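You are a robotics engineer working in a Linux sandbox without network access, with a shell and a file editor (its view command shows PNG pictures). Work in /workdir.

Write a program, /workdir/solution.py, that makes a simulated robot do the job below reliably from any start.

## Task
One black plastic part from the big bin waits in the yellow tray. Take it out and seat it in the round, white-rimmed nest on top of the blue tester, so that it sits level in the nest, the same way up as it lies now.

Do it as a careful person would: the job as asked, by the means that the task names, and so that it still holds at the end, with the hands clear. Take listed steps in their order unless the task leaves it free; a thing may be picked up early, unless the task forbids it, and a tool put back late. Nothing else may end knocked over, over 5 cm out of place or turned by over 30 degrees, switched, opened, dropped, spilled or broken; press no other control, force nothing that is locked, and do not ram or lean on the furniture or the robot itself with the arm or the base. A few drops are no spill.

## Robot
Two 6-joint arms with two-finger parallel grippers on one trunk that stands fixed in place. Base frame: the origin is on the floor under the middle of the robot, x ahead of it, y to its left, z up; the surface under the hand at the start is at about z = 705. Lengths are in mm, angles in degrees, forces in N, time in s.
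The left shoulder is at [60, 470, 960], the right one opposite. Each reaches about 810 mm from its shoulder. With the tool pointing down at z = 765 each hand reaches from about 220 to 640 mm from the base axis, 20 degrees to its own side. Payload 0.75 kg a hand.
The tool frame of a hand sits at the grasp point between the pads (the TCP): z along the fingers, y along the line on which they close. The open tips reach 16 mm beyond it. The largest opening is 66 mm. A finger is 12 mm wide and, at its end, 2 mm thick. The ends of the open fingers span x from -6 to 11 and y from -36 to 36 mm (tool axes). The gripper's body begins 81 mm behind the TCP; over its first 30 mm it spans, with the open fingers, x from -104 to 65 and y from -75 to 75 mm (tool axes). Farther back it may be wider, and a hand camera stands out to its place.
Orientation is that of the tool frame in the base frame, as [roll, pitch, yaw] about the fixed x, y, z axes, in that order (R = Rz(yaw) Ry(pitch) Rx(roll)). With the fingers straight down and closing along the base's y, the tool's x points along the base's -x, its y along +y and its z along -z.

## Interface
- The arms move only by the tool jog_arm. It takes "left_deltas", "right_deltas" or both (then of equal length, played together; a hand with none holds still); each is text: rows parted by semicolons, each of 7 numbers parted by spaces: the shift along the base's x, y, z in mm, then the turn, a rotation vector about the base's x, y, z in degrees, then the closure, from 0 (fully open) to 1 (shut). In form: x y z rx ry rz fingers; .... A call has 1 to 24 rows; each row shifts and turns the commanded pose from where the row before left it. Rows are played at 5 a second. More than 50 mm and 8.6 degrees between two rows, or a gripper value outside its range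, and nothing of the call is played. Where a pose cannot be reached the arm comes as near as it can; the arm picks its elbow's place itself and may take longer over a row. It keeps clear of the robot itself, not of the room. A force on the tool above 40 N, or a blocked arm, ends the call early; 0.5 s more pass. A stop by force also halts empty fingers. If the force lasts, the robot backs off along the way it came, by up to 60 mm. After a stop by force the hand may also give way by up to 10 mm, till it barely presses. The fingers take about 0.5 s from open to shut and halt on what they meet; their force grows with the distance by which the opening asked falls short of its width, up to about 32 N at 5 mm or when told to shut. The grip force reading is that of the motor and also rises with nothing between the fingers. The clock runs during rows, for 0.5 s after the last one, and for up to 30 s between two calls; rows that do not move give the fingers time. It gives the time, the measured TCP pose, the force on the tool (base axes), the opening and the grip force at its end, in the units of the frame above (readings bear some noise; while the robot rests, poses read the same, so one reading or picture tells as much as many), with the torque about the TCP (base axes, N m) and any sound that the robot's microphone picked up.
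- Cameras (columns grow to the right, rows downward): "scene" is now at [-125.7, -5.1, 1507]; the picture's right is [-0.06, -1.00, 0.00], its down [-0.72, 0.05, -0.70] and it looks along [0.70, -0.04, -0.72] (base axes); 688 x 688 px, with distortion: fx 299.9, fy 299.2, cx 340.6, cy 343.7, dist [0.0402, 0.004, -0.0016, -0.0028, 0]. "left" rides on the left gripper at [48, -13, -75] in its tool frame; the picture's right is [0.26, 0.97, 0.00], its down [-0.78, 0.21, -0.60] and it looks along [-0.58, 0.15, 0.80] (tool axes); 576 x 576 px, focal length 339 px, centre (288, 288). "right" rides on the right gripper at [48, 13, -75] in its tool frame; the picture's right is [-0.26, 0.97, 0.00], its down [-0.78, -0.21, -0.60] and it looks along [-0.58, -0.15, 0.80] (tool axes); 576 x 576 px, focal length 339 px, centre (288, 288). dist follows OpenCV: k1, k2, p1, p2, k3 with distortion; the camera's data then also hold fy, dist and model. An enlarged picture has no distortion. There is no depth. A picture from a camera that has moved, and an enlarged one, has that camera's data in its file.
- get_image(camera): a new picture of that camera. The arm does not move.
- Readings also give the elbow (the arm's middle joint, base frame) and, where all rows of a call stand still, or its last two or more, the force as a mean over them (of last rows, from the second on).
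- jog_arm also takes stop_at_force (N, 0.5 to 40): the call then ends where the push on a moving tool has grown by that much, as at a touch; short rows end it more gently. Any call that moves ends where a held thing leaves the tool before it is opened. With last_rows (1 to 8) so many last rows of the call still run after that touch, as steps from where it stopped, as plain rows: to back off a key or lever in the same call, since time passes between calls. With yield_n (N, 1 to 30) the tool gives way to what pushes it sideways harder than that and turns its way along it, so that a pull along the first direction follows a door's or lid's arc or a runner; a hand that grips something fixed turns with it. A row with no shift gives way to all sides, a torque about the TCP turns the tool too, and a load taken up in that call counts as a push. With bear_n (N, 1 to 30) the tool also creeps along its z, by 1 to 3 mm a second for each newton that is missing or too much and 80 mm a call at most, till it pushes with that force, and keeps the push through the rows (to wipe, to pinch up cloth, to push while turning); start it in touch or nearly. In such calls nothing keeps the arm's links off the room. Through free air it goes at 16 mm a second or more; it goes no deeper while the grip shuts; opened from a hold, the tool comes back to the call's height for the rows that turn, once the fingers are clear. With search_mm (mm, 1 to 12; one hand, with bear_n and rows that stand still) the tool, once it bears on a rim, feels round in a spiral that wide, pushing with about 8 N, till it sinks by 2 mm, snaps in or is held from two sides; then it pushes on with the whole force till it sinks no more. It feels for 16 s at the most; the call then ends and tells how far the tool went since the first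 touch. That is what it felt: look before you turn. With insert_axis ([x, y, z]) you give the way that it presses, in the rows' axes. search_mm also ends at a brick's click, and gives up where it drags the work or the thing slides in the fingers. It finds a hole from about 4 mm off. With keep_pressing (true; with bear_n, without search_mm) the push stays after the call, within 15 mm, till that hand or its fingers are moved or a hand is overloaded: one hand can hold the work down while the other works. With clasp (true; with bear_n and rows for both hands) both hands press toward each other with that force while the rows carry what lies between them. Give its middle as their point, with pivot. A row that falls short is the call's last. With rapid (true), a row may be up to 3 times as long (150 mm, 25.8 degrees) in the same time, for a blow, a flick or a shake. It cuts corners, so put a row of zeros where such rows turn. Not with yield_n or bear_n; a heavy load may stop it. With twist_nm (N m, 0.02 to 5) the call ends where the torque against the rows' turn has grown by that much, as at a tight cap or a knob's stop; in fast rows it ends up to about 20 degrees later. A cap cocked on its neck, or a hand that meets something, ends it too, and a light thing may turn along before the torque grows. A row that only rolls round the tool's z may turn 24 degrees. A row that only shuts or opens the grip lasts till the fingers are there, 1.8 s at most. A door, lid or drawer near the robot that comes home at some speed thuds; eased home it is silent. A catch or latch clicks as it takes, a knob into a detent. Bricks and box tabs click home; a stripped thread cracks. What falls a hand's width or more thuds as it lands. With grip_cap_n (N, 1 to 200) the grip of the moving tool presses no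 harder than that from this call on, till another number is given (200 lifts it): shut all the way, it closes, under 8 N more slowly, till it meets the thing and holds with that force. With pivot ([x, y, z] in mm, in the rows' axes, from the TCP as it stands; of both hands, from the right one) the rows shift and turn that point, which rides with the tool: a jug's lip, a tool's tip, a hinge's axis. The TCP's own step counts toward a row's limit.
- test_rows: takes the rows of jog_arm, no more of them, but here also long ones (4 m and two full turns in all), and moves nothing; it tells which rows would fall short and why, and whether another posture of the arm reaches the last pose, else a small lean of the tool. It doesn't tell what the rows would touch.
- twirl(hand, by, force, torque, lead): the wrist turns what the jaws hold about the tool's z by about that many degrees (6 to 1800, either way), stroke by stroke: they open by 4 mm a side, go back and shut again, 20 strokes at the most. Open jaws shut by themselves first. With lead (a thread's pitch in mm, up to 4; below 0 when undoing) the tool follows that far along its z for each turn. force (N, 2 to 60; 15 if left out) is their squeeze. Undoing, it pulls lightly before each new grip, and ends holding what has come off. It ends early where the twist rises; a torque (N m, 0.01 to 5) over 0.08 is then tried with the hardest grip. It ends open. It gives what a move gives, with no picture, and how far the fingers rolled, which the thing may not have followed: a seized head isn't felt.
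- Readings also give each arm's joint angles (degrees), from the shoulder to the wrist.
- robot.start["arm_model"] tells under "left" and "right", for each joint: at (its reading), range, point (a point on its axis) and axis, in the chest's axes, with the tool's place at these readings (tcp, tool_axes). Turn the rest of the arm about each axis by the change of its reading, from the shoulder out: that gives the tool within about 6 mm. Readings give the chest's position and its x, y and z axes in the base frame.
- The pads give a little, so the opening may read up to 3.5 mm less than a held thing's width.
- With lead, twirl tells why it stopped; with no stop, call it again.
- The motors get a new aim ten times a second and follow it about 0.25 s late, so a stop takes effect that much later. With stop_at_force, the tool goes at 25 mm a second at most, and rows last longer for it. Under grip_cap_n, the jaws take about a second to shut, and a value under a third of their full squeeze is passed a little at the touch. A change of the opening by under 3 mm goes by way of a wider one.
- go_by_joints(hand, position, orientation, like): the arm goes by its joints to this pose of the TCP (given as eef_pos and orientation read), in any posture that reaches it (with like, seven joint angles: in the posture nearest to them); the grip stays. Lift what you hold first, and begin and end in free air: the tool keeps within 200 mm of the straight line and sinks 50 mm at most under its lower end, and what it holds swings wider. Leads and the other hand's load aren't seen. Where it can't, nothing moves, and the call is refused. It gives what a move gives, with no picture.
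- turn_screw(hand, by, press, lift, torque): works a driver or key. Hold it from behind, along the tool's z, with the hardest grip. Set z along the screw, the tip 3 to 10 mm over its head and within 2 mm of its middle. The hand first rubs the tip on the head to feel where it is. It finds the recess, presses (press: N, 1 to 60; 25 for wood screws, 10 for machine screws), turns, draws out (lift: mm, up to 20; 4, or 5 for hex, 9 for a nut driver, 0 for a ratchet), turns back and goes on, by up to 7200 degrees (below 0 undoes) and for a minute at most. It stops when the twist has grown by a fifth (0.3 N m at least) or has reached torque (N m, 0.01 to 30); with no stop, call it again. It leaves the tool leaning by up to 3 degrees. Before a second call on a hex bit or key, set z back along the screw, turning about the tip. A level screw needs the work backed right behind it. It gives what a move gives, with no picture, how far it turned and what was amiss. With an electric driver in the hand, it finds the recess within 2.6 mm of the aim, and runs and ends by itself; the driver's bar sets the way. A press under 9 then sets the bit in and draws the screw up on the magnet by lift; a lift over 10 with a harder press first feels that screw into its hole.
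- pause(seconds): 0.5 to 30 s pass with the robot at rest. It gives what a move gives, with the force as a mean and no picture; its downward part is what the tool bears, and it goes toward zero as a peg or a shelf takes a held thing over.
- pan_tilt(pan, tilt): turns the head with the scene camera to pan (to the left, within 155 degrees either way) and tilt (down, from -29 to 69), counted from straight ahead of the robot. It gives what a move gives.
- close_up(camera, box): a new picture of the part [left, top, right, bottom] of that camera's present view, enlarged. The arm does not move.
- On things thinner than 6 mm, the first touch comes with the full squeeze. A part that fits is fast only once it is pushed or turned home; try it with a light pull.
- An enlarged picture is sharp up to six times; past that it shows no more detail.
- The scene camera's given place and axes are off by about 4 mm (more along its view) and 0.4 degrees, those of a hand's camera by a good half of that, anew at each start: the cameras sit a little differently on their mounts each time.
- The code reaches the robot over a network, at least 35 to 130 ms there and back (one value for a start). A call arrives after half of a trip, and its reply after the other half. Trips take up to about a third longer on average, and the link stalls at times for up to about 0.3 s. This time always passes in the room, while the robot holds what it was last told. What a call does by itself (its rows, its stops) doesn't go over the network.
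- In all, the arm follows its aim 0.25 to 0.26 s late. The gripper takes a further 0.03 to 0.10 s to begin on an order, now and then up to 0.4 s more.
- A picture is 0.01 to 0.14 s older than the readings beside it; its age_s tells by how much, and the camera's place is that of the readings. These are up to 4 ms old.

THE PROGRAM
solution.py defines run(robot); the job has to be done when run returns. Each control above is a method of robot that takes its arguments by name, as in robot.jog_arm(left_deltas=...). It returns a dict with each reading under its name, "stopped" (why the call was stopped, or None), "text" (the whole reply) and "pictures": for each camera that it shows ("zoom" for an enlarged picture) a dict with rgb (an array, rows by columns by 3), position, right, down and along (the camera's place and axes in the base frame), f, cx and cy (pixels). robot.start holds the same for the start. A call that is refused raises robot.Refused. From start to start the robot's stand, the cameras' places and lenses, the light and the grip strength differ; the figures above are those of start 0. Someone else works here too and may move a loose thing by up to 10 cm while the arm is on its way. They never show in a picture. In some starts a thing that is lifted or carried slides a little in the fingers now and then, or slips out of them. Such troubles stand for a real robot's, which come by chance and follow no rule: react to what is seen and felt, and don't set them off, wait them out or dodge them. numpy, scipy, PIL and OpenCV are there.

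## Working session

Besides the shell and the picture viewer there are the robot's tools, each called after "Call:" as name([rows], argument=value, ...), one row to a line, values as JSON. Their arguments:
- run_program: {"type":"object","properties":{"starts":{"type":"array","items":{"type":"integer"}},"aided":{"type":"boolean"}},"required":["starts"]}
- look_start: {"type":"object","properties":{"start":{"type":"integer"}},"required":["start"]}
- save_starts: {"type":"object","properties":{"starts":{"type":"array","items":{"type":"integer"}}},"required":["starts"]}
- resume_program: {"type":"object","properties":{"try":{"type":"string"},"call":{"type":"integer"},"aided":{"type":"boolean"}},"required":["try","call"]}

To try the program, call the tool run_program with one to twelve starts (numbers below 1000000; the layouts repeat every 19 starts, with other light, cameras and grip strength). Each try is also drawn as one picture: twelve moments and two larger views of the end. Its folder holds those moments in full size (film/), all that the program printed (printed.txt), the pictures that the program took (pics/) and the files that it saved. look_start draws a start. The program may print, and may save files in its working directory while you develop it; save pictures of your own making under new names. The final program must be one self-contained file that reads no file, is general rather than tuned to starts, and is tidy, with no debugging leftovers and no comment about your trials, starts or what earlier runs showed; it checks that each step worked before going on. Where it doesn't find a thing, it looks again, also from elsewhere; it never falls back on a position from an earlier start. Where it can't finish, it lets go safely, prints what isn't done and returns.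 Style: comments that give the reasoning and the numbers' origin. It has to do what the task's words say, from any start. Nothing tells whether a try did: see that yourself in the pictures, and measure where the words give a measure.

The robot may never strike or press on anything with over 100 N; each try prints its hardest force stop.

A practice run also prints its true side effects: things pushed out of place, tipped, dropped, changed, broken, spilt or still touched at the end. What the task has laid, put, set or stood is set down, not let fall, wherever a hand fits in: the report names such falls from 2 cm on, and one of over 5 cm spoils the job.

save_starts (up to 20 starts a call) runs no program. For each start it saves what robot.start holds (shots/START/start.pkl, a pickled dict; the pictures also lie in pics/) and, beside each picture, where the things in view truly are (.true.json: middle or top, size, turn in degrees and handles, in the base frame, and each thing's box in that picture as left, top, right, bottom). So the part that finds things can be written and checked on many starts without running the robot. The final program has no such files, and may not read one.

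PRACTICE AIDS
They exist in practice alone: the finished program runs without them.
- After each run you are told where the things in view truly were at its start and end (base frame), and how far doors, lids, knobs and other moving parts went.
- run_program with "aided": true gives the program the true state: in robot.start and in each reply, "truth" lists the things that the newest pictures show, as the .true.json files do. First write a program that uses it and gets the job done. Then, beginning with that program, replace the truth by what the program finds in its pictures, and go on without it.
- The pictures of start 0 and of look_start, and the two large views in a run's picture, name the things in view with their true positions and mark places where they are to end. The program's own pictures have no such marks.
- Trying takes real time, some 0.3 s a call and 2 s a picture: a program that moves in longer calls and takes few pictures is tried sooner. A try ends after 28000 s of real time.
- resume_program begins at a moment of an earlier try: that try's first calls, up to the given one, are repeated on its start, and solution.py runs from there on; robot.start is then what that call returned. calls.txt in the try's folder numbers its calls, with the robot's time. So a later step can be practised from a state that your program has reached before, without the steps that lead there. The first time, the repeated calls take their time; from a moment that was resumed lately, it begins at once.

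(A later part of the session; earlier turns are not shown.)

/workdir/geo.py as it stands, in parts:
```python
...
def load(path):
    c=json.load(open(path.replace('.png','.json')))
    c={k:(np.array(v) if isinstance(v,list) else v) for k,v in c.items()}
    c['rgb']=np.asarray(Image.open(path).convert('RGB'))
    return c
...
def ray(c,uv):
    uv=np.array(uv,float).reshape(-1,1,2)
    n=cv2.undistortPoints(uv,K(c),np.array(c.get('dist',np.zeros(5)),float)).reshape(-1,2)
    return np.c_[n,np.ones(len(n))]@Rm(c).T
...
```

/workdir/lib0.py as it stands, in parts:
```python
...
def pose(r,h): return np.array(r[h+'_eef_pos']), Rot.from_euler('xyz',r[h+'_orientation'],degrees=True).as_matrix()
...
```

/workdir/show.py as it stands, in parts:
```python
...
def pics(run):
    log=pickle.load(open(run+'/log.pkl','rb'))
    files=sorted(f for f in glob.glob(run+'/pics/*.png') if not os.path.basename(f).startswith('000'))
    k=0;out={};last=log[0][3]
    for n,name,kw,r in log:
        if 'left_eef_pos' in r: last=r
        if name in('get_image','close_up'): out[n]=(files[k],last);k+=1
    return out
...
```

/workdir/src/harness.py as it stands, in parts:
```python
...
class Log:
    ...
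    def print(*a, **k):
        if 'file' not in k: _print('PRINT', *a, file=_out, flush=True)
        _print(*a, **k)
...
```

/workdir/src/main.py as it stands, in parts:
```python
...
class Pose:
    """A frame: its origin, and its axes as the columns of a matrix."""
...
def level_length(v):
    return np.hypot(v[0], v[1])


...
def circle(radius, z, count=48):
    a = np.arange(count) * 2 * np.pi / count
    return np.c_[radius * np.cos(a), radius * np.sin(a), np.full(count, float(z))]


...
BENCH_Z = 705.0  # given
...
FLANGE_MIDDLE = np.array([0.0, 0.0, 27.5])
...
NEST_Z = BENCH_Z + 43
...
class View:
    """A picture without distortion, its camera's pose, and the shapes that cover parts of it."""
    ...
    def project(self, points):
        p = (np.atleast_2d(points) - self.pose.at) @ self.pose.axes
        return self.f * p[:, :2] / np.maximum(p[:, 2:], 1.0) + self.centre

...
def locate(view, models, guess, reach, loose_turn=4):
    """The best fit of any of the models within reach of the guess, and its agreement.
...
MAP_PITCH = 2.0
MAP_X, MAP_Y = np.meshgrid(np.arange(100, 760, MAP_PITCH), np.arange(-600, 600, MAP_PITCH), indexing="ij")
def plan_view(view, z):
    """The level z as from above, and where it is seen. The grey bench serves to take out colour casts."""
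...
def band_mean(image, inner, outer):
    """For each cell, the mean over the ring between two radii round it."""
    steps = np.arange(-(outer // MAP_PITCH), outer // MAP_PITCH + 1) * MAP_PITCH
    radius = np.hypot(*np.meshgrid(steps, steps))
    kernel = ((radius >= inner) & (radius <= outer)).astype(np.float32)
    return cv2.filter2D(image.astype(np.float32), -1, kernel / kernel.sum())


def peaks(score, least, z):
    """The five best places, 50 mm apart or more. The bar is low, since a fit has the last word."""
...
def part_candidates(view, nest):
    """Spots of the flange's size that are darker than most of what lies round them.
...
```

Call:
run_program(starts=[0,1,2,3], aided=true)

```text
start 0: the program ran to its end; ended at 502 s after 350 calls; force stops 0; side effects: none; picture: runs/018_start0/film.png
truly, at the start (base frame, mm): black plastic part middle [340.0, -140.0, 729.0], turned -90.0 degrees; tester nest top [485.0, 55.0, 748.0], turned -90.0 degrees; yellow test button middle [485.0, 135.0, 752.0], slid to -0.0 (shut 0.0, open 4.0); tester air valve middle [488.0, 220.0, 758.0], turned to 0.0 degrees (shut 0.0, open 90.0); yellow tray middle [340.0, -140.0, 722.0], turned -90.0 degrees; parts scale tare button middle [452.0, -475.0, 724.0], slid to -0.0 (shut 0.0, open 2.0); parts scale middle [538.0, -420.0, 714.0], turned -90.0 degrees; green tray middle [540.0, 385.0, 722.0], turned -90.0 degrees
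truly, at the end (base frame, mm): black plastic part middle [484.0, 56.0, 768.0], turned -171.0 degrees; tester nest top [485.0, 55.0, 748.0], turned -90.0 degrees; parts scale tare button middle [452.0, -475.0, 724.0], slid to -0.0 (shut 0.0, open 2.0); tester air valve middle [488.0, 220.0, 758.0], turned to 0.0 degrees (shut 0.0, open 90.0); yellow tray middle [340.0, -140.0, 722.0], turned -90.0 degrees; green tray middle [540.0, 385.0, 722.0], turned -90.0 degrees; parts scale middle [538.0, -420.0, 714.0], turned -90.0 degrees; yellow test button middle [485.0, 135.0, 752.0], slid to -0.0 (shut 0.0, open 4.0); black plastic part middle [502.0, -598.0, 729.0], turned -70.0 degrees
truly, parts that move: yellow test button slides from 0 (shut) to 4 (open) mm: -0 at the start, -0 to -0 on the way, -0 at the end; tester air valve turns from 0 (shut) to 90 (open) degrees: 0 at the start, 0 to 0 on the way, 0 at the end; parts scale tare button slides from 0 (shut) to 2 (open) mm: -0 at the start, -0 to -0 on the way, -0 at the end
Done: the part sits level in the nest.
Done: the part sits level in the nest.
Done: the part sits level in the nest.

start 1: the program crashed; ended at 113 s after 87 calls; force stops 1, the hardest at 40 N; side effects: part is still touched; picture: runs/018_start1/film.png
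truly, at the start (base frame, mm): black plastic part middle [290.0, -40.0, 729.0], turned -90.0 degrees; tester nest top [435.0, 155.0, 748.0], turned -90.0 degrees; tester air valve middle [438.0, 320.0, 758.0], turned to 0.0 degrees (shut 0.0, open 90.0); yellow test button middle [435.0, 235.0, 752.0], slid to -0.0 (shut 0.0, open 4.0); green tray middle [490.0, 485.0, 722.0], turned -90.0 degrees; yellow tray middle [290.0, -40.0, 722.0], turned -90.0 degrees; parts scale middle [488.0, -320.0, 714.0], turned -90.0 degrees; parts scale tare button middle [402.0, -375.0, 724.0], slid to -0.0 (shut 0.0, open 2.0); yellow patch lead middle [783.0, 253.0, 709.0]
truly, at the end (base frame, mm): black plastic part middle [432.0, 153.0, 769.0], turned -101.0 degrees; tester nest top [435.0, 155.0, 748.0], turned -90.0 degrees; yellow test button middle [435.0, 235.0, 752.0], slid to -0.0 (shut 0.0, open 4.0); tester air valve middle [438.0, 320.0, 758.0], turned to 0.0 degrees (shut 0.0, open 90.0); yellow tray middle [290.0, -40.0, 722.0], turned -90.0 degrees; parts scale tare button middle [402.0, -375.0, 724.0], slid to -0.0 (shut 0.0, open 2.0); black plastic part middle [452.0, -498.0, 729.0], turned -70.0 degrees; parts scale middle [488.0, -320.0, 714.0], turned -90.0 degrees; green tray middle [490.0, 485.0, 722.0], turned -90.0 degrees; yellow patch lead middle [783.0, 253.0, 709.0]; black plastic part middle [526.0, -500.0, 729.0], turned 30.0 degrees; black plastic part middle [450.0, -590.0, 729.0], turned -20.0 degrees; blue tray middle [490.0, -545.0, 722.0], turned -90.0 degrees; yellow patch lead middle [806.0, 223.0, 709.0]; cracked plastic part middle [525.0, -588.0, 729.0], turned -20.0 degrees
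truly, parts that move: tester air valve turns from 0 (shut) to 90 (open) degrees: 0 at the start, 0 to 0 on the way, 0 at the end; yellow test button slides from 0 (shut) to 4 (open) mm: -0 at the start, -0 to -0 on the way, -0 at the end; parts scale tare button slides from 0 (shut) to 2 (open) mm: -0 at the start, -0 to -0 on the way, -0 at the end
Done: the part sits level in the nest.
Traceback (most recent call last):
  File "solution.py", line 974, in run
    try: _run(robot)
         ~~~~^^^^^^^
  File "solution.py", line 905, in run
    Job(robot).do()
    ~~~~~~~~~~~~~^^
  File "solution.py", line 998, in do
    if k: _carry(job, L, job.spare_spot())
          ~~~~~~^^^^^^^^^^^^^^^^^^^^^^^^^^
  File "solution.py", line 987, in _carry
    job.pick(arm, part, h0, lean)
    ~~~~~~~~^^^^^^^^^^^^^^^^^^^^^
  File "solution.py", line 798, in pick
    arm.grip(1)
    ~~~~~~~~^^^
  File "solution.py", line 963, in grip
    try: return _grip(s, c)
                ~~~~~^^^^^^
  File "solution.py", line 565, in grip
    self.play([np.zeros(6)] * 4)  # the fingers need 0.5 s, and up to 0.5 s to begin
    ~~~~~~~~~^^^^^^^^^^^^^^^^^^^
  File "solution.py", line 538, in play
    raise Trouble(reply["stopped"])
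<run_path>.Trouble: stopped in row 1 (left hand): the force on the tool passed its limit at 40 N (the readings are from after the stop); the commanded pose is now the measured one

start 2: the program crashed; ended at 307 s after 221 calls; force stops 1, the hardest at 40 N; side effects: none; picture: runs/018_start2/film.png
truly, at the start (base frame, mm): black plastic part middle [340.0, -90.0, 729.0], turned -90.0 degrees; tester nest top [485.0, 105.0, 748.0], turned -90.0 degrees; yellow test button middle [485.0, 185.0, 752.0], slid to -0.0 (shut 0.0, open 4.0); tester air valve middle [488.0, 270.0, 758.0], turned to 0.0 degrees (shut 0.0, open 90.0); yellow tray middle [340.0, -90.0, 722.0], turned -90.0 degrees; green tray middle [540.0, 435.0, 722.0], turned -90.0 degrees; parts scale tare button middle [452.0, -425.0, 724.0], slid to -0.0 (shut 0.0, open 2.0); parts scale middle [538.0, -370.0, 714.0], turned -90.0 degrees
truly, at the end (base frame, mm): black plastic part middle [345.0, 95.0, 725.0], turned 0.0 degrees; tester nest top [485.0, 105.0, 748.0], turned -90.0 degrees; yellow test button middle [485.0, 185.0, 752.0], slid to -0.0 (shut 0.0, open 4.0); yellow tray middle [346.0, -87.0, 722.0], turned -89.0 degrees; tester air valve middle [488.0, 270.0, 758.0], turned to 0.0 degrees (shut 0.0, open 90.0)
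truly, parts that move: yellow test button slides from 0 (shut) to 4 (open) mm: -0 at the start, -0 to -0 on the way, -0 at the end; tester air valve turns from 0 (shut) to 90 (open) degrees: 0 at the start, 0 to 0 on the way, 0 at the end; parts scale tare button slides from 0 (shut) to 2 (open) mm: -0 at the start, -0 to -0 on the way, -0 at the end
Done: the part sits level in the nest.
Done: the part sits level in the nest.
Traceback (most recent call last):
  File "solution.py", line 974, in run
    try: _run(robot)
         ~~~~^^^^^^^
  File "solution.py", line 905, in run
    Job(robot).do()
    ~~~~~~~~~~~~~^^
  File "solution.py", line 999, in do
    _carry(job, R, home.moved([*s, 0]))
    ~~~~~~^^^^^^^^^^^^^^^^^^^^^^^^^^^^^
  File "solution.py", line 987, in _carry
    job.pick(arm, part, h0, lean)
    ~~~~~~~~^^^^^^^^^^^^^^^^^^^^^
  File "solution.py", line 796, in pick
    part = self.reach_for(arm, part, heading, lean)
  File "solution.py", line 756, in reach_for
    self.travel(arm, backed(grasp(part, heading, lean), 90))
    ~~~~~~~~~~~^^^^^^^^^^^^^^^^^^^^^^^^^^^^^^^^^^^^^^^^^^^^^
  File "solution.py", line 633, in travel
    arm.move(Pose([*start[:2], max(start[2], TRAVEL_Z)], arm.tool.axes),
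    ~~~~~~~~^^^^^^^^^^^^^^^^^^^^^^^^^^^^^^^^^^^^^^^^^^^^^^^^^^^^^^^^^^^^
  File "solution.py", line 941, in move
    try: _move(s, *goals, **k)
         ~~~~~^^^^^^^^^^^^^^^^
  File "solution.py", line 546, in move
    self.play(self.rows_along(path[1:]) + [np.zeros(6)])
    ~~~~~~~~~^^^^^^^^^^^^^^^^^^^^^^^^^^^^^^^^^^^^^^^^^^^
  File "solution.py", line 538, in play
    raise Trouble(reply["stopped"])
<run_path>.Trouble: stopped in row 6 (right hand): the force on the tool passed its limit at 40 N (the readings are from after the stop) (hand on the other arm); the commanded pose is now the measured one

start 3: the program ran to its end; ended at 444 s after 309 calls; force stops 0; side effects: none; picture: runs/018_start3/film.png
truly, at the start (base frame, mm): black plastic part middle [390.0, -90.0, 729.0], turned -90.0 degrees; tester nest top [535.0, 105.0, 748.0], turned -90.0 degrees; yellow tray middle [390.0, -90.0, 722.0], turned -90.0 degrees; yellow test button middle [535.0, 185.0, 752.0], slid to -0.0 (shut 0.0, open 4.0); tester air valve middle [538.0, 270.0, 758.0], turned to 0.0 degrees (shut 0.0, open 90.0); green tray middle [590.0, 435.0, 722.0], turned -90.0 degrees; parts scale tare button middle [502.0, -425.0, 724.0], slid to -0.0 (shut 0.0, open 2.0)
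truly, at the end (base frame, mm): black plastic part middle [534.0, 105.0, 768.0], turned -45.0 degrees; tester nest top [535.0, 105.0, 748.0], turned -90.0 degrees; tester air valve middle [538.0, 270.0, 758.0], turned to 0.0 degrees (shut 0.0, open 90.0); parts scale tare button middle [502.0, -425.0, 724.0], slid to -0.0 (shut 0.0, open 2.0); yellow test button middle [535.0, 185.0, 752.0], slid to -0.0 (shut 0.0, open 4.0); yellow tray middle [389.0, -93.0, 722.0], turned -91.0 degrees; parts scale middle [588.0, -370.0, 714.0], turned -90.0 degrees; green tray middle [590.0, 435.0, 722.0], turned -90.0 degrees; black plastic part middle [552.0, -548.0, 729.0], turned -70.0 degrees
truly, parts that move: yellow test button slides from 0 (shut) to 4 (open) mm: -0 at the start, -0 to -0 on the way, -0 at the end; tester air valve turns from 0 (shut) to 90 (open) degrees: 0 at the start, 0 to 0 on the way, 0 at the end; parts scale tare button slides from 0 (shut) to 2 (open) mm: -0 at the start, -0 to -0 on the way, -0 at the end
Done: the part sits level in the nest.
Done: the part sits level in the nest.
Done: the part sits level in the nest.
```

```bash
cd /workdir && grep -E "SCEN|PLAN|PRINT|STOP|Error" runs/018*/dev.txt | cut -c1-200; tail -n 45 runs/018_start1/dev.txt | head -30 | cut -c1-200
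```

```text
runs/018_start0/dev.txt:SCENARIO setup (34, -34)
runs/018_start0/dev.txt:SCENARIO go (34, -34) [372.0, -173.0, 729.0] [340.0, -140.0, 722.0]
runs/018_start0/dev.txt:PLAN [ 372.7 -162.7  705. ] tray [ 342. -128.  705.] right heading 55 swing 10 lean 18 room 5
runs/018_start0/dev.txt:PLAN [345.2  67.  705.1] tray [ 342. -128.  705.] left heading -35 swing 20 lean 18 room 71
runs/018_start0/dev.txt:PRINT Done: the part sits level in the nest.
runs/018_start0/dev.txt:SCENARIO end [484.0, 55.0, 768.0] 0 [340.0, -140.0, 722.0] -90.0
runs/018_start0/dev.txt:SCENARIO setup (0, -135)
runs/018_start0/dev.txt:SCENARIO go (0, -135) [348.0, -281.0, 725.0] [340.0, -140.0, 722.0]
runs/018_start0/dev.txt:PLAN [ 348.5 -271.3  701.7] tray [ 342. -130.  705.] right heading -35 swing -70 lean 18 room 17
runs/018_start0/dev.txt:PLAN [343.2  67.2 705.2] tray [ 342. -128.  705.] left heading -35 swing 20 lean 18 room 71
runs/018_start0/dev.txt:PRINT Done: the part sits level in the nest.
runs/018_start0/dev.txt:SCENARIO end [482.0, 55.0, 768.0] 0 [340.0, -140.0, 722.0] -90.0
runs/018_start0/dev.txt:SCENARIO setup (-36, 0)
runs/018_start0/dev.txt:SCENARIO go (-36, 0) [308.0, -143.0, 729.0] [340.0, -140.0, 722.0]
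runs/018_start0/dev.txt:PLAN [ 309.2 -133.   705.2] tray [ 342. -128.  705.] left heading -28 swing 40 lean 34 room 15
runs/018_start0/dev.txt:PRINT Done: the part sits level in the nest.
runs/018_start0/dev.txt:SCENARIO end [484.0, 56.0, 768.0] 0 [340.0, -140.0, 722.0] -90.0
runs/018_start1/dev.txt:SCENARIO setup (-34, 34)
runs/018_start1/dev.txt:SCENARIO go (-34, 34) [266.0, -8.0, 729.0] [290.0, -40.0, 722.0]
runs/018_start1/dev.txt:PLAN [270.3 -11.  703.8] tray [294. -40. 705.] left heading -56 swing 10 lean 18 room 11
runs/018_start1/dev.txt:PRINT Done: the part sits level in the nest.
runs/018_start1/dev.txt:SCENARIO end [433.0, 156.0, 768.0] 0 [290.0, -40.0, 722.0] -90.0
runs/018_start1/dev.txt:SCENARIO setup (34, 34)
runs/018_start1/dev.txt:      STOP 87 stopped in row 1 (left hand): the force on the tool passed its limit at 40 N (the readings are from after the 
runs/018_start2/dev.txt:SCENARIO setup (0, 36)
runs/018_start2/dev.txt:SCENARIO go (0, 36) [342.0, -53.0, 729.0] [340.0, -90.0, 722.0]
runs/018_start2/dev.txt:PLAN [345.9 -55.4 708.8] tray [348. -92. 705.] left heading -71 swing -10 lean 18 room 17
runs/018_start2/dev.txt:PRINT Done: the part sits level in the nest.
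runs/018_start2/dev.txt:SCENARIO end [484.0, 105.0, 768.0] 0 [340.0, -90.0, 722.0] -90.0
runs/018_start2/dev.txt:SCENARIO setup (34, -34)
runs/018_start2/dev.txt:SCENARIO go (34, -34) [381.0, -123.0, 729.0] [346.0, -87.0, 722.0]
runs/018_start2/dev.txt:PLAN [ 385.3 -126.   708.8] tray [353.3 -88.9 705. ] left heading -51 swing 10 lean 32 room 7
runs/018_start2/dev.txt:PRINT Done: the part sits level in the nest.
runs/018_start2/dev.txt:SCENARIO end [486.0, 105.0, 768.0] 0 [346.0, -87.0, 722.0] -89.0
runs/018_start2/dev.txt:SCENARIO setup (-20, 130)
runs/018_start2/dev.txt:      STOP 221 stopped in row 6 (right hand): the force on the tool passed its limit at 40 N (the readings are from after the
runs/018_start3/dev.txt:SCENARIO setup (-34, -34)
runs/018_start3/dev.txt:SCENARIO go (-34, -34) [357.0, -127.0, 729.0] [389.0, -93.0, 722.0]
runs/018_start3/dev.txt:PLAN [ 350.6 -123.6  708.6] tray [385.5 -90.  705. ] left heading -44 swing 20 lean 32 room 6
runs/018_start3/dev.txt:PRINT Done: the part sits level in the nest.
runs/018_start3/dev.txt:SCENARIO end [536.0, 105.0, 768.0] 0 [389.0, -93.0, 722.0] -91.0
runs/018_start3/dev.txt:SCENARIO setup (36, 0)
runs/018_start3/dev.txt:SCENARIO go (36, 0) [424.0, -92.0, 729.0] [389.0, -93.0, 722.0]
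runs/018_start3/dev.txt:PLAN [418.3 -88.8 708.1] tray [385.6 -91.  705. ] left heading -37 swing 20 lean 32 room 13
runs/018_start3/dev.txt:PRINT Done: the part sits level in the nest.
runs/018_start3/dev.txt:SCENARIO end [533.0, 105.0, 768.0] 0 [389.0, -93.0, 722.0] -91.0
runs/018_start3/dev.txt:SCENARIO setup (0, -135)
runs/018_start3/dev.txt:SCENARIO go (0, -135) [394.0, -236.0, 725.0] [389.0, -93.0, 722.0]
runs/018_start3/dev.txt:PLAN [ 386.  -233.6  707. ] tray [386. -90. 705.] right heading -24 swing -60 lean 26 room 16
runs/018_start3/dev.txt:PLAN [389.3 100.5 707.1] tray [385.6 -91.1 705. ] left heading -28 swing 20 lean 18 room 66
runs/018_start3/dev.txt:PRINT Done: the part sits level in the nest.
runs/018_start3/dev.txt:SCENARIO end [534.0, 105.0, 768.0] 0 [389.0, -93.0, 722.0] -91.0
  FIND 71 part_edges [462.3 466.7 762.6] up [ 0.   0.1 57.3] moved [18.1  7.6 14.6] agree 0.23
  FIND 72 part_edges [455.6 158.7 720.2] up [-0.2 -0.3 57.3] moved [-12.4 -13.3  15.2] agree 0.60
  FIND 72 part_edges [436.1 154.1 744. ] up [-0.1  0.1 57.3] moved [ 1.3 -8.5 -4. ] agree 1.00
move 74 left [411.9 171.6 851.8] err [-5.3  1.6 -4.8  0.3  0.4 -0. ] gap 65.9 J [ 40.3  20.3 106.2  -0.1  36.    0.4]
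  fit 75 part_edges [434.  153.9 748.1] up [-1.1 -0.2 57.3] moved [-2.1 -0.3  4.1] agree 0.94
move 76 left [423.7 160.3 822.5] err [ 0.5 -1.  -0.  -0.1 -0.1 -0.2] gap 65.9 J [ 40.9  25.6 104.5  -2.2  31.    2.6]
  fit 77 part_edges [433.2 153.6 748.6] up [-1.9 -0.1 57.3] moved [-0.8 -0.2  0.5] agree 1.00
move 78 left [426.2 158.1 815.5] err [ 2.1 -1.2  2.1 -0.4 -0.2  0.3] gap 65.9 J [ 41.1  26.7 104.6  -3.5  29.    4.4]
  fit 79 part_edges [432.9 153.3 748.8] up [-1.9 -0.  57.3] moved [-0.3 -0.4  0.2] agree 1.00
move 80 left [425.  157.8 803.4] err [-1.5  0.8 -0.8 -0.   0.2  0. ] gap 65.9 J [ 41.2  28.3 104.6  -3.5  27.9   4.3]
  fit 81 part_edges [432.5 153.1 748.8] up [-1.9  0.5 57.3] moved [-0.4 -0.2 -0.1] agree 0.99
move 82 left [429.7 154.1 786.4] err [-1.2  0.5 -0.7  0.3  0.2 -0.4] gap 65.9 J [ 41.2  31.4 103.1  -4.   26.6   4.3]
  fit 83 part_edges [432.  153.1 749. ] up [-1.6  0.1 57.3] moved [-0.5  0.   0.2] agree 0.91
move 84 left [433.7 151.5 778.9] err [-0.   0.4  2.8 -0.2 -0.1  0.5] gap 65.9 J [ 41.2  32.9 102.3  -4.4  25.5   5.5]
move 85 left [434.4 150.9 778.9] err [ 0.7 -0.2  2.8 -0.1 -0.2  0.4] gap 65.9 J [ 41.2  33.  102.1  -4.5  25.4   5.5]
move 86 left [434.7 150.8 778.8] err [ 1.  -0.3  2.7 -0.3 -0.1  0.3] gap 65.9 J [ 41.1  33.  102.1  -4.1  25.4   5.1]
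      TRUTH 87 part [432.0, 153.0, 769.0] -101.0 3
      STOP 87 stopped in row 1 (left hand): the force on the tool passed its limit at 40 N (the readings are from after the 
grip 87 1 -> 58.6
Traceback (most recent call last):
  File "solution.py", line 974, in run
    try: _run(robot)
         ~~~~^^^^^^^
  File "solution.py", line 905, in run
    Job(robot).do()
    ~~~~~~~~~~~~~^^
  File "solution.py", line 998, in do
    if k: _carry(job, L, job.spare_spot())
          ~~~~~~^^^^^^^^^^^^^^^^^^^^^^^^^^
  File "solution.py", line 987, in _carry
```

```bash
cd /workdir && grep -n -B22 "STOP" runs/018_start2/dev.txt | cut -c1-220
```

```text
327-  FIND 212 part_edges [516.4 280.2 716.5] up [-0.   0.  57.3] moved [12.4  8.2 11.5] agree 0.22
328-  FIND 212 part_edges [479.  258.3 758.3] up [ 0.   0.  57.3] moved [11.   1.6 10.3] agree 0.20
329-  FIND 213 part_edges [505.6 501.  713.1] up [ 0.1  0.1 57.3] moved [11.6 11.   8.1] agree 0.26
330-  FIND 213 part_edges [468.6 471.9 760.8] up [ 0.  -0.  57.3] moved [10.   9.5 12.8] agree 0.24
331-  FIND 214 part_edges [554.7 514.6 705.4] up [ 0.   0.1 57.3] moved [4.7 0.6 0.4] agree 0.31
332-  FIND 214 part_edges [511.5 484.5 749.2] up [-0.   0.1 57.3] moved [ 0.1 -0.5  1.2] agree 0.32
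333-  FIND 215 part_edges [447.1  68.3 715.9] up [-0.  -0.  57.3] moved [ 13.1 -11.7  10.9] agree 0.31
334-  FIND 215 part_edges [414.3  66.5 754.4] up [ 0.  -0.  57.3] moved [12.3 -9.   6.4] agree 0.31
335-move 216 left [329.4 282.8 927.8] err [-1.1  2.  -2.4  0.5  0.5  0.1] gap 66.0 J [ 34.8   0.3 115.8  -0.1  64.6  -0.1]
336-  FIND 217 part_edges [507.7 269.9 714. ] up [ 0.   0.  57.3] moved [15.7 -4.1  9. ] agree 0.25
337-  FIND 217 part_edges [482.4 285.7 762.5] up [-0.  -0.  57.3] moved [23.6  8.3 14.5] agree 0.23
338-  FIND 217 part_edges [420.4 292.5 697. ] up [-0.  -0.  57.3] moved [-9.6  4.5 -8. ] agree 0.20
339-  FIND 217 part_edges [423.2 288.5 753.2] up [ 0.  -0.  57.3] moved [16.6 -0.7  5.2] agree 0.19
340-  FIND 217 part_edges [451.1 216.6 702.4] up [ 0.  -0.  57.3] moved [27.1 18.6 -2.6] agree 0.16
341-  FIND 217 part_edges [413.7 180.  754.1] up [ 0.  -0.1 57.3] moved [ 12.2 -33.3   6.1] agree 0.23
342-  FIND 217 part_edges [436.9 480.5 703.4] up [-0.  -0.  57.3] moved [-3.1 -3.5 -1.6] agree 0.33
343-  FIND 217 part_edges [411.1 442.7 740.3] up [-0.  -0.  57.3] moved [ -3.9 -11.9  -7.7] agree 0.33
344-  FIND 217 part_edges [545.  252.9 703.9] up [ 0.1  0.  57.3] moved [-11.   20.9  -1.1] agree 0.40
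345-  FIND 217 part_edges [504.6 240.9 739.6] up [ 0.   0.  57.3] moved [-8.2 -1.2 -8.4] agree 0.36
346-move 218 left [259.5 123.3 929.3] err [-0.7 -0.4 -0.9 -0.4  0.   0.2] gap 66.0 J [60.  12.  99.9  0.2 67.8  0.1]
347-  FIND 219 part_edges [347.  106.7 699.1] up [-0.  -0.2 57.3] moved [23.  -7.3 -5.9] agree 0.90
348-  FIND 219 part_edges [322.1 119.9 746.4] up [ 0.   0.  57.3] moved [14.4 -0.9 -1.6] agree 0.30
349:      STOP 221 stopped in row 6 (right hand): the force on the tool passed its limit at 40 N (the readings are from after the
```

```bash
cd /workdir && sed -n 296,328p runs/018_start2/dev.txt | cut -c1-220; ls runs/018_start2/pics | tail -40 | tr '\n' ' '; cat show.py; cat mont.py
```

```text
  HELD 191 [ 3.  -0.2  3.1] [-16.2   0. ] gap 58.2
      TRUTH 192 part [344.0, 96.0, 744.0] 1.0 3
move 192 left [352.7  98.6 749.9] err [-3.   3.2 -2.1  0.5  0.6 -0.1] gap 58.2 J [ 51.6  35.1 105.    1.   22.7  -1.5]
      TRUTH 193 part [343.0, 97.0, 739.0] 1.0 3
move 193 left [351.9  99.3 745.2] err [-0.8  0.7 -0.7  0.2  0.1  0. ] gap 58.2 J [ 51.6  35.8 105.    1.   22.3  -1.7]
      TRUTH 194 part [343.0, 98.0, 735.0] 1.0 3
move 194 left [351.4 100.  740.8] err [-0.5  0.7 -0.4  0.2  0.2 -0.1] gap 58.2 J [ 51.6  36.4 104.9   1.1  22.   -1.8]
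      TRUTH 195 part [344.0, 96.0, 732.0] 1.0 3
move 195 left [352.6  98.2 737.5] err [ 1.2 -1.8  0.7 -0.6 -0.6  0. ] gap 58.2 J [ 51.7  36.9 104.9   0.8  20.7  -1.4]
      TRUTH 196 part [344.0, 96.0, 728.0] 1.0 3
move 196 left [352.5  98.4 733.8] err [-0.1  0.2  0.3  0.1 -0.1  0. ] gap 58.2 J [ 51.7  37.5 104.9   0.7  20.2  -1.4]
      TRUTH 197 part [344.0, 96.0, 726.0] 1.0 3
move 197 left [352.8  98.1 731.8] err [ 0.3 -0.3  2.  -0.2 -0.1 -0. ] gap 58.2 J [ 51.7  37.8 104.9   0.7  19.7  -1.4]
      TRUTH 198 part [345.0, 95.0, 726.0] 1.0 2
move 198 left [354.1  97.  731.4] err [ 1.3 -1.1  3.6 -0.3 -0.2 -0. ] gap 58.2 J [ 51.7  38.  104.8   0.7  19.3  -1.4]
      TRUTH 199 part [345.0, 95.0, 725.0] 0.0 0
grip 199 0 -> 66.0
move 200 left [346.  106.5 771.8] err [ 2.1 -2.5  3.2 -0.2 -0.6 -0.1] gap 66.0 J [ 51.7  30.6 108.4   0.4  23.2  -1.2]
move 202 left [292.8 360.2 983. ] err [ 2.6  0.1  2.8  0.3  0.3 -0. ] gap 66.0 J [ 25.3 -16.8 122.6  -0.1  74.7   0.3]
  FIND 204 part_edges [323.1  88.8 709.9] up [ 0.  -0.  57.3] moved [11.1  0.8  4.9] agree 0.23
  FIND 204 part_edges [313.7  85.9 756.9] up [ 0.  -0.1 57.3] moved [26.7  2.2  8.9] agree 0.44
  FIND 205 part_edges [506. 261. 700.] up [ 0.  -0.  57.3] moved [  2. -11.  -5.] agree 0.27
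  FIND 205 part_edges [476.5 248.  737.6] up [ 0.   0.  57.3] moved [  8.3  -9.4 -10.4] agree 0.30
  FIND 206 part_edges [550.6 504.4 705.6] up [ 0.   0.1 57.3] moved [2.6 2.4 0.6] agree 0.29
  FIND 206 part_edges [508.5 475.7 749.2] up [-0.  -0.  57.3] moved [-1.2  1.2  1.2] agree 0.27
  FIND 207 part_edges [473.7 496.2 705.7] up [ 0.  -0.1 57.3] moved [-18.3  10.2   0.7] agree 0.27
  FIND 207 part_edges [442.8 474.7 741.4] up [ 0.   0.1 57.3] moved [-14.1  15.3  -6.6] agree 0.25
  FIND 208 part_edges [450.3  69.1 712.5] up [-0.  -0.  57.3] moved [ 12.3 -14.9   7.5] agree 0.27
  FIND 208 part_edges [418.1  67.6 750.5] up [ 0.   0.  57.3] moved [ 12.2 -12.3   2.5] agree 0.29
  FIND 211 part_edges [323.   88.7 712. ] up [ 0.  -0.  57.3] moved [11.   0.7  7. ] agree 0.20
  FIND 211 part_edges [312.5  86.2 756.3] up [-0.   0.  57.3] moved [25.7  3.1  8.3] agree 0.41
  FIND 212 part_edges [516.4 280.2 716.5] up [-0.   0.  57.3] moved [12.4  8.2 11.5] agree 0.22
  FIND 212 part_edges [479.  258.3 758.3] up [ 0.   0.  57.3] moved [11.   1.6 10.3] agree 0.20
207_left.json 207_left.png 209_left.json 209_left.png 211_left.json 211_left.png 214_left.json 214_left.png 219_left.json 219_left.png 221_left.json 221_left.png 235_scene.json 235_scene.png 236_zoom.json 236_zoom.png 237_zoom.json 237_zoom.png 238_zoom.json 238_zoom.png 239_zoom.json 239_zoom.png 240_zoom.json 240_zoom.png 242_scene.json 242_scene.png 243_zoom.json 243_zoom.png 244_zoom.json 244_zoom.png 245_zoom.json 245_zoom.png 246_zoom.json 246_zoom.png 247_zoom.json 247_zoom.png 249_left.json 249_left.png 251_left.json 251_left.png """python3 show.py out size cols run:call [run:call...] : overlay the logged fits on the hand/zoom picture of that call"""
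from dev import *
def pics(run):
    log=pickle.load(open(run+'/log.pkl','rb'))
    files=sorted(f for f in glob.glob(run+'/pics/*.png') if not os.path.basename(f).startswith('000'))
    k=0;out={};last=log[0][3]
    for n,name,kw,r in log:
        if 'left_eef_pos' in r: last=r
        if name in('get_image','close_up'): out[n]=(files[k],last);k+=1
    return out
def views(run,n):
    f,r=pics(run)[n];res=[]
    for m,name,ca,cx,at,ax,ag,cnt in pickle.load(open(run+'/fits.pkl','rb')):
        if m!=n: continue
        v=View(geo.load(f),Pose(ca,cx));h='left' if 'left' in f else 'right' if 'right' in f else None
        if h: v.covered=[Shape(v,hand_pose(r,h),F) for S in(FINGER,FINGER_ROOT) for F in both_fingers(S,r[h+'_finger_gap'])]
        res.append((v,name,Pose(at,ax),ag))
    return res
if __name__=='__main__':
    ims=[];size=int(sys.argv[2])
    for a in sys.argv[4:]:
        run,n=a.split(':');V=views('runs/'+run,int(n))
        v,name,p,ag=V[0]
        ims.append(text(draw(v,globals()[name],p,size),'%s %s %.2f'%(a,name,ag)))
    mont.mont(ims,sys.argv[1],int(sys.argv[3]),size,1)
import sys
from PIL import Image
import numpy as np
def mont(files,out,cols=3,size=500,gamma=1.0):
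    rows=(len(files)+cols-1)//cols
    M=Image.new('RGB',(size*cols,size*rows))
    for j,f in enumerate(files):
        im=Image.open(f).convert('RGB') if isinstance(f,str) else Image.fromarray(f)
        im=im.resize((size,int(size*im.size[1]/im.size[0])),Image.LANCZOS)
        if gamma!=1: im=Image.fromarray((255*(np.asarray(im)/255.)**gamma).astype('uint8'))
        M.paste(im,((j%cols)*size,(j//cols)*size))
    M.save(out)
if __name__=='__main__':
    mont(sys.argv[5:],sys.argv[1],int(sys.argv[2]),int(sys.argv[3]),float(sys.argv[4]))
```

```bash
cd /workdir && python3 mont.py pics/m.png 2 600 1 runs/018_start2/pics/235_scene.png runs/018_start2/pics/236_zoom.png runs/018_start2/pics/242_scene.png runs/018_start2/pics/243_zoom.png
```

```text
(no output)
```

View /workdir/pics/m.png

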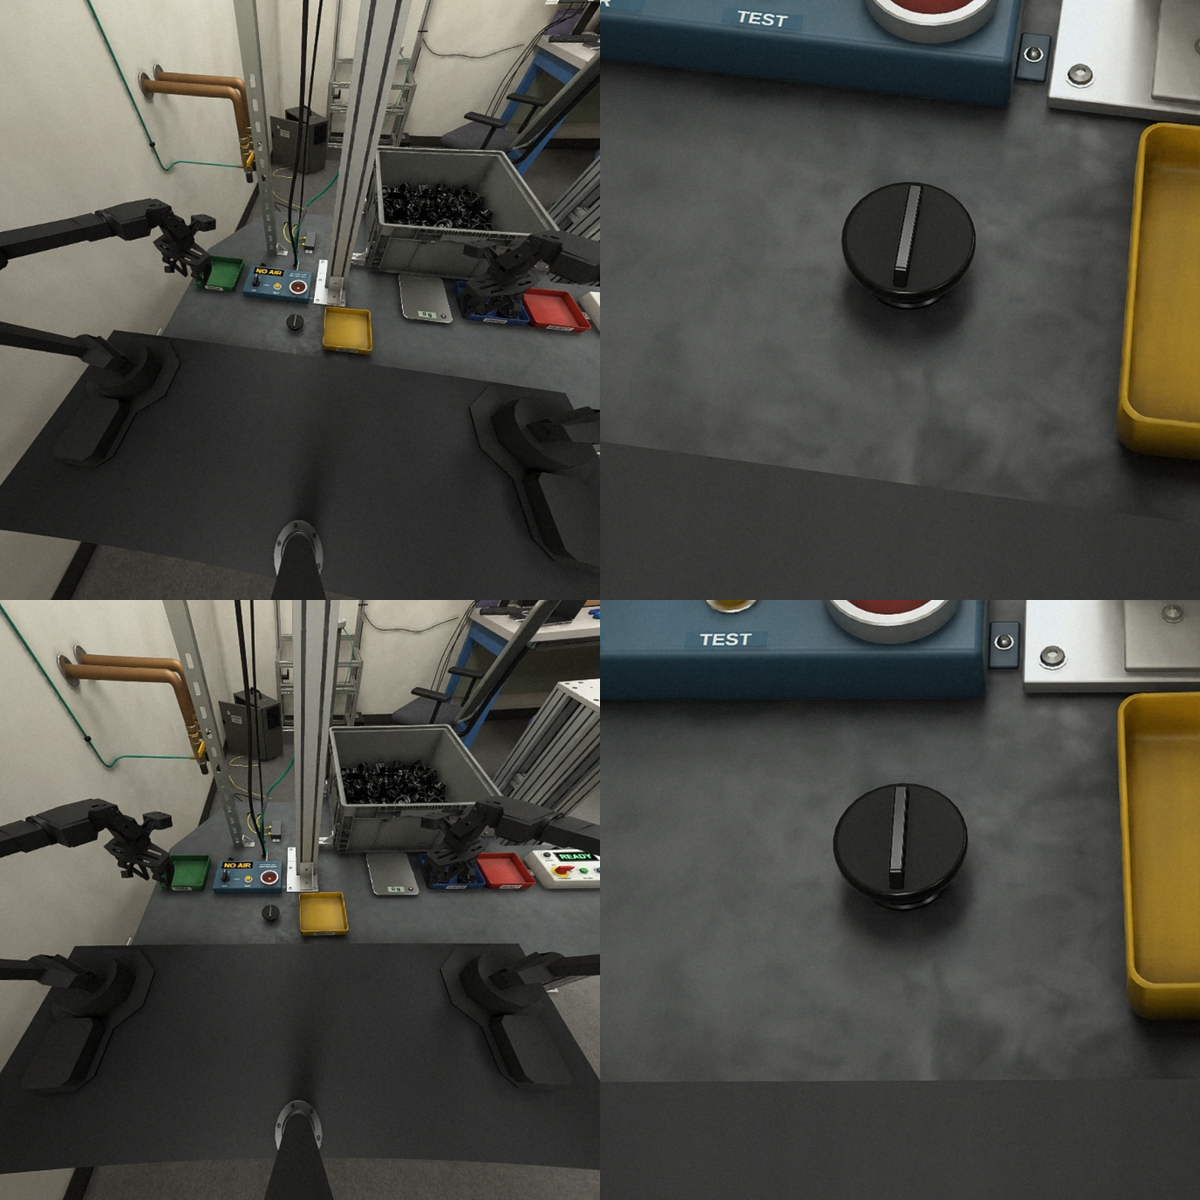

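```bash
cd /workdir && cat dev.py geo.py | head -80; cat > t11.py <<'E'
"""rough candidate error on every scene picture taken so far"""
import sys
from show import *
rows=[]
for run in sorted(glob.glob('runs/01[4-8]*')):
    if not os.path.exists(run+'/log.pkl'): continue
    log=pickle.load(open(run+'/log.pkl','rb'))
    P=pics(run);T={}
    for n,name,kw,r in log:
        for t in r.get('truth',[]):
            if t['name']=='black plastic part' and (t['centre'][1]<-450 or t['centre'][0]>620): continue
            T[t['name']]=t
        if name=='get_image' and kw['camera']=='scene':
            rows.append((run,n,P[n][0],T['black plastic part']['centre'],T['tester nest top']['centre']))
pickle.dump(rows,open('scenes.pkl','wb'));print(len(rows))
E
python3 t11.py
```

```text
import sys,pickle,json,glob,os
sys.path.insert(0,'/workdir/src')
from main import *
from PIL import Image
import geo, mont
np.set_printoptions(precision=2,suppress=True,linewidth=200)
def hand_pose(r,h): return Pose(r[h+'_eef_pos'],Rotation.from_euler('xyz',r[h+'_orientation'],degrees=True).as_matrix())
def frames(run):
    """yield (name, picture, last reading, truth) for an exploration run"""
    log=pickle.load(open(run+'/log.pkl','rb'))
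    files=sorted(f for f in glob.glob(run+'/pics/*.png') if not os.path.basename(f).startswith('000'))
    last=log[0][3];T={};k=0
    for n,name,kw,r in log:
        if 'left_eef_pos' in r: last=r
        for t in r.get('truth',[]):
            if t['name']!='black plastic part' or t['centre'][1]>-450: T[t['name']]=t
        if name in('get_image','close_up'):
            yield files[k],geo.load(files[k]),last,dict(T);k+=1
def draw(view,model,pose,size=400,extra=None):
    E=[(k,p,view.project(pose.place(p))[view.shows(view.project(pose.place(p)))],n) for k,p,n in model(view,pose)]
    allp=np.vstack([view.project(pose.place(p)) for k,p,n in model(view,pose)])
    lo=allp.min(0);hi=allp.max(0);c=(lo+hi)/2;w=(hi-lo).max()*1.25;lo=c-w/2;k=size/w
    im=cv2.warpAffine(view.rgb,np.array([[k,0,-lo[0]*k],[0,k,-lo[1]*k]]),(size,size),flags=cv2.INTER_LINEAR)
    im=(255*(np.clip(im,0,255)/255.)**0.6).astype('uint8')
    for kind,p,px,n in E:
        for q in (px-lo)*k: cv2.circle(im,(int(q[0]*16),int(q[1]*16)),20,{'light':(0,255,255),'blue':(255,0,255),'red':(0,255,0)}.get(kind,(255,255,0)),-1,cv2.LINE_AA,4)
    if extra is not None:
        for q in (view.project(pose.place(extra))-lo)*k: cv2.circle(im,(int(q[0]),int(q[1])),2,(255,0,0),-1)
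    return im
def text(im,s):
    cv2.putText(im,s,(3,14),0,0.45,(0,0,0),3);cv2.putText(im,s,(3,14),0,0.45,(255,255,255),1);return im
import numpy as np, json, cv2, pickle
from PIL import Image
def load(path):
    c=json.load(open(path.replace('.png','.json')))
    c={k:(np.array(v) if isinstance(v,list) else v) for k,v in c.items()}
    c['rgb']=np.asarray(Image.open(path).convert('RGB'))
    return c
def Rm(c): return np.array([c['right'],c['down'],c['along']]).T
def K(c): return np.array([[c['f'],0,c['cx']],[0,c.get('fy',c['f']),c['cy']],[0,0,1.]])
def ray(c,uv):
    uv=np.array(uv,float).reshape(-1,1,2)
    n=cv2.undistortPoints(uv,K(c),np.array(c.get('dist',np.zeros(5)),float)).reshape(-1,2)
    return np.c_[n,np.ones(len(n))]@Rm(c).T
def hit(c,uv,z):
    d=ray(c,uv); return c['position']+d*((z-c['position'][2])/d[:,2])[:,None]
def proj(c,P):
    Q=(np.array(P,float).reshape(-1,3)-c['position'])@Rm(c)
    return cv2.projectPoints(Q,np.zeros(3),np.zeros(3),K(c),np.array(c.get('dist',np.zeros(5)),float))[0].reshape(-1,2)Traceback (most recent call last):
  File "/workdir/t11.py", line 14, in <module>
    rows.append((run,n,P[n][0],T['black plastic part']['centre'],T['tester nest top']['centre']))
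                                                                 ~^^^^^^^^^^^^^^^^^^^
KeyError: 'tester nest top'
```

```bash
cd /workdir && python3 -c "
import pickle
log=pickle.load(open('runs/018_start2/log.pkl','rb'))
print([ (t['name'],list(t)) for t in log[0][3]['truth']][:3])"; ls shots | tr '\n' ' '; sed -i "s/T\['tester nest top'\]\['centre'\]/[t for k,t in T.items() if 'nest' in k][0]['centre']/" t11.py; python3 t11.py
cat > t12.py <<'E'
from dev import *
import main
def cand(view,nest,mode):
    z = BENCH_Z + FLANGE_MIDDLE[2]
    rgb, seen = plan_view(view, z)
    light = np.log(rgb.max(2))
    smooth = band_mean(light, 0, 7)
    around = [np.roll(smooth, np.round(offset[:2] / MAP_PITCH).astype(int), (0, 1)) for offset in circle(44, 0, 12)]
    ours = (MAP_X < nest[0] + 70) & (np.hypot(MAP_X - nest[0], MAP_Y - nest[1]) < 480)
    inner=light if mode[0]==0 else cv2.morphologyEx(light.astype(np.float32),cv2.MORPH_OPEN,np.ones((mode[0],mode[0])))
    return peaks((np.percentile(around, 30, axis=0) - band_mean(inner, 0, mode[1])) * (seen & ours), 0.15, z)
rows=pickle.load(open('scenes.pkl','rb'))
modes=[(0,20),(7,20),(7,26),(9,26),(0,26)]
R=[]
for run,n,f,p,nest in rows:
    v=View(geo.load(f));out=[]
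    P=np.array(p)+[0,0,7.5];ray=P-v.pose.at;Q=P+ray/ray[2]*(BENCH_Z+27.5-P[2])
    for m in modes:
        c=cand(v,nest,m);d=[level_length(x-Q) for x in c];i=int(np.argmin(d));out+= [d[i],i]
    R.append(out)
    if max(out[::2])>19 or max(out[1::2])>0: print(run,n,p,np.round(out))
R=np.array(R);print(R.mean(0),R.max(0))
E
python3 t12.py
```

```text
[('black plastic part', ['name', 'centre', 'size', 'yaw', 'tilt', 'foot_top_z']), ('tester nest', ['name', 'top', 'size', 'yaw']), ('yellow test button', ['name', 'centre', 'handles', 'moves', 'axis', 'now', 'shut_open'])]
0 1 10 11 12 13 14 15 16 17 18 2 3 4 5 6 7 8 9 Traceback (most recent call last):
  File "/workdir/t11.py", line 14, in <module>
    rows.append((run,n,P[n][0],T['black plastic part']['centre'],[t for k,t in T.items() if 'nest' in k][0]['centre']))
                                                                 ~~~~~~~~~~~~~~~~~~~~~~~~~~~~~~~~~~~~~~~~~~^^^^^^^^^^
KeyError: 'centre'
Traceback (most recent call last):
  File "/workdir/t12.py", line 12, in <module>
    rows=pickle.load(open('scenes.pkl','rb'))
                     ~~~~^^^^^^^^^^^^^^^^^^^
FileNotFoundError: [Errno 2] No such file or directory: 'scenes.pkl'
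```

```bash
cd /workdir && sed -i "s/if 'nest' in k\]\[0\]\['centre'\]/if 'nest' in k][0]['top']/" t11.py; python3 t11.py && python3 t12.py
```

```text
71
runs/015_start23 3 [340.0, -140.0, 729.0] [20.  0. 20.  0. 18.  0. 18.  0. 18.  0.]
runs/015_start29 3 [340.0, -90.0, 729.0] [20.  0. 13.  0. 10.  0. 10.  0. 10.  0.]
runs/016_start23 3 [340.0, -140.0, 729.0] [20.  0. 17.  0. 18.  0. 18.  0. 18.  0.]
runs/016_start30 3 [390.0, -90.0, 729.0] [23.  0. 16.  0. 13.  0. 13.  0. 13.  0.]
runs/017_start3 106 [407.0, 83.0, 725.0] [33.  1. 33.  0. 31.  0. 31.  0. 31.  0.]
runs/017_start3 242 [410.0, 86.0, 725.0] [36.  1. 34.  0. 34.  0. 34.  0. 34.  0.]
runs/017_start3 276 [397.0, -138.0, 729.0] [20.  0. 13.  0. 11.  0. 11.  0. 13.  0.]
runs/018_start0 73 [348.0, 56.0, 725.0] [33.  0. 33.  0. 33.  0. 33.  0. 33.  0.]
runs/018_start0 140 [350.0, 25.0, 725.0] [33.  0. 33.  1. 29.  0. 29.  0. 31.  0.]
runs/018_start0 171 [348.0, -281.0, 725.0] [ 8.  0. 30.  0. 16.  0. 16.  0.  7.  0.]
runs/018_start0 210 [346.0, 56.0, 725.0] [33.  0. 33.  0. 29.  0. 29.  0. 29.  0.]
runs/018_start0 283 [352.0, 29.0, 725.0] [35.  0. 35.  1. 11.  0. 11.  0. 29.  0.]
runs/018_start1 33 [266.0, -8.0, 729.0] [16.  1. 13.  1. 11.  1. 11.  1. 11.  1.]
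runs/018_start1 70 [433.0, 156.0, 768.0] [7. 1. 2. 1. 4. 0. 4. 0. 4. 0.]
runs/018_start2 103 [349.0, 94.0, 725.0] [28.  0. 28.  0. 24.  0. 24.  0. 24.  0.]
runs/018_start2 203 [345.0, 95.0, 725.0] [34.  0. 27.  0. 25.  0. 25.  0. 27.  0.]
runs/018_start2 210 [345.0, 95.0, 725.0] [34.  0. 31.  0. 29.  0. 29.  0. 31.  0.]
runs/018_start3 110 [407.0, 85.0, 725.0] [33.  1. 31.  1. 29.  0. 12.  0. 29.  0.]
runs/018_start3 140 [424.0, -92.0, 729.0] [21.  0.  9.  0.  8.  0.  8.  0.  8.  0.]
runs/018_start3 208 [411.0, 83.0, 725.0] [39.  0. 35.  0. 35.  0. 35.  0. 35.  0.]
runs/018_start3 275 [397.0, 97.0, 725.0] [33.  0. 33.  0.  9.  0. 13.  0. 33.  0.]
[14.64  0.07 13.57  0.07 11.4   0.01 11.22  0.01 11.89  0.01] [39.01  1.   35.01  1.   35.01  1.   35.01  1.   35.01  1.  ]
```

```bash
cd /workdir && cat > t13.py <<'E'
from show import *
import time
rows=pickle.load(open('scenes.pkl','rb'))
R=[];FP=[]
for run,n,f,p,nest in rows:
    v=View(geo.load(f));P=pics(run)
    zooms=[];k=n+1
    while k in P and 'zoom' in P[k][0]: zooms.append(View(geo.load(P[k][0])));k+=1
    c=part_candidates(v,Pose(nest))
    for at in c:
        z=[q for q in zooms if np.abs(q.project(at)[0]-q.centre).max()<q.size*0.03]
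        if not z: continue
        close=z[0];ray=at-v.pose.at;out=[]
        for reach in (25,45):
            t=time.process_time()
            guesses = [Pose(at + ray / ray[2] * (z - BENCH_Z) - FLANGE_MIDDLE) for z in (BENCH_Z, NEST_Z)]
            part, ag = max((locate(close, [part_edges, flange_edges], g, reach, 1) for g in guesses),key=lambda r: r[1])
            out+=[*(part.at-p+[0,0,20]),ag,time.process_time()-t]
        true=np.hypot(out[5],out[6])<30 or np.hypot(out[0],out[1])<30
        (R if true else FP).append(out)
        if true and (min(out[3],out[8])<0.85): print(run,n,np.array(out))
R=np.array(R);FP=np.array(FP);print(len(R),R.mean(0),R.std(0),np.abs(R).max(0),R.min(0),sep='\n');print(len(FP),FP.max(0))
E
python3 t13.py
```

```text
/workdir/t13.py:22: RuntimeWarning: Mean of empty slice.
  R=np.array(R);FP=np.array(FP);print(len(R),R.mean(0),R.std(0),np.abs(R).max(0),R.min(0),sep='\n');print(len(FP),FP.max(0))
numpy/_core/_methods.py:144: RuntimeWarning: invalid value encountered in scalar divide
  ret = ret.dtype.type(ret / rcount)
numpy/_core/_methods.py:222: RuntimeWarning: Degrees of freedom <= 0 for slice
  ret = _var(a, axis=axis, dtype=dtype, out=out, ddof=ddof,
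numpy/_core/_methods.py:180: RuntimeWarning: invalid value encountered in divide
  arrmean = um.true_divide(arrmean, div, out=arrmean,
numpy/_core/_methods.py:214: RuntimeWarning: invalid value encountered in scalar divide
  ret = ret.dtype.type(ret / rcount)
Traceback (most recent call last):
  File "/workdir/t13.py", line 22, in <module>
    R=np.array(R);FP=np.array(FP);print(len(R),R.mean(0),R.std(0),np.abs(R).max(0),R.min(0),sep='\n');print(len(FP),FP.max(0))
                                                                  ~~~~~~~~~~~~~^^^
ValueError: zero-size array to reduction operation maximum which has no identity
```

```bash
cd /workdir && sed -i 's/q.project(at)\[0\]-q.centre/q.project(at)[0]-q.size\/2/' t13.py && timeout 550 python3 t13.py 2>&1 | tail -40
```

```text
runs/018_start2 203 [-31.3   -9.08  51.9    0.44   0.22   2.58  -1.95   0.58   1.     0.22]
runs/018_start2 210 [-32.47  -8.83  51.31   0.41   0.22   2.27  -1.74  -0.22   1.     0.22]
62
[-2.1   1.64  0.63  0.98  0.22 -0.84  1.9  -1.21  0.99  0.21]
[7.55 5.94 9.88 0.1  0.01 5.15 5.67 3.29 0.02 0.01]
[32.47 12.92 51.9   1.    0.23 11.29 12.89 12.78  1.    0.23]
[-32.47 -12.92 -12.22   0.41   0.18  -8.72 -12.89 -12.78   0.95   0.2 ]
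13 [205.58 472.65  54.52   0.32   0.23 195.51 479.85  75.18   0.47   0.23]
```

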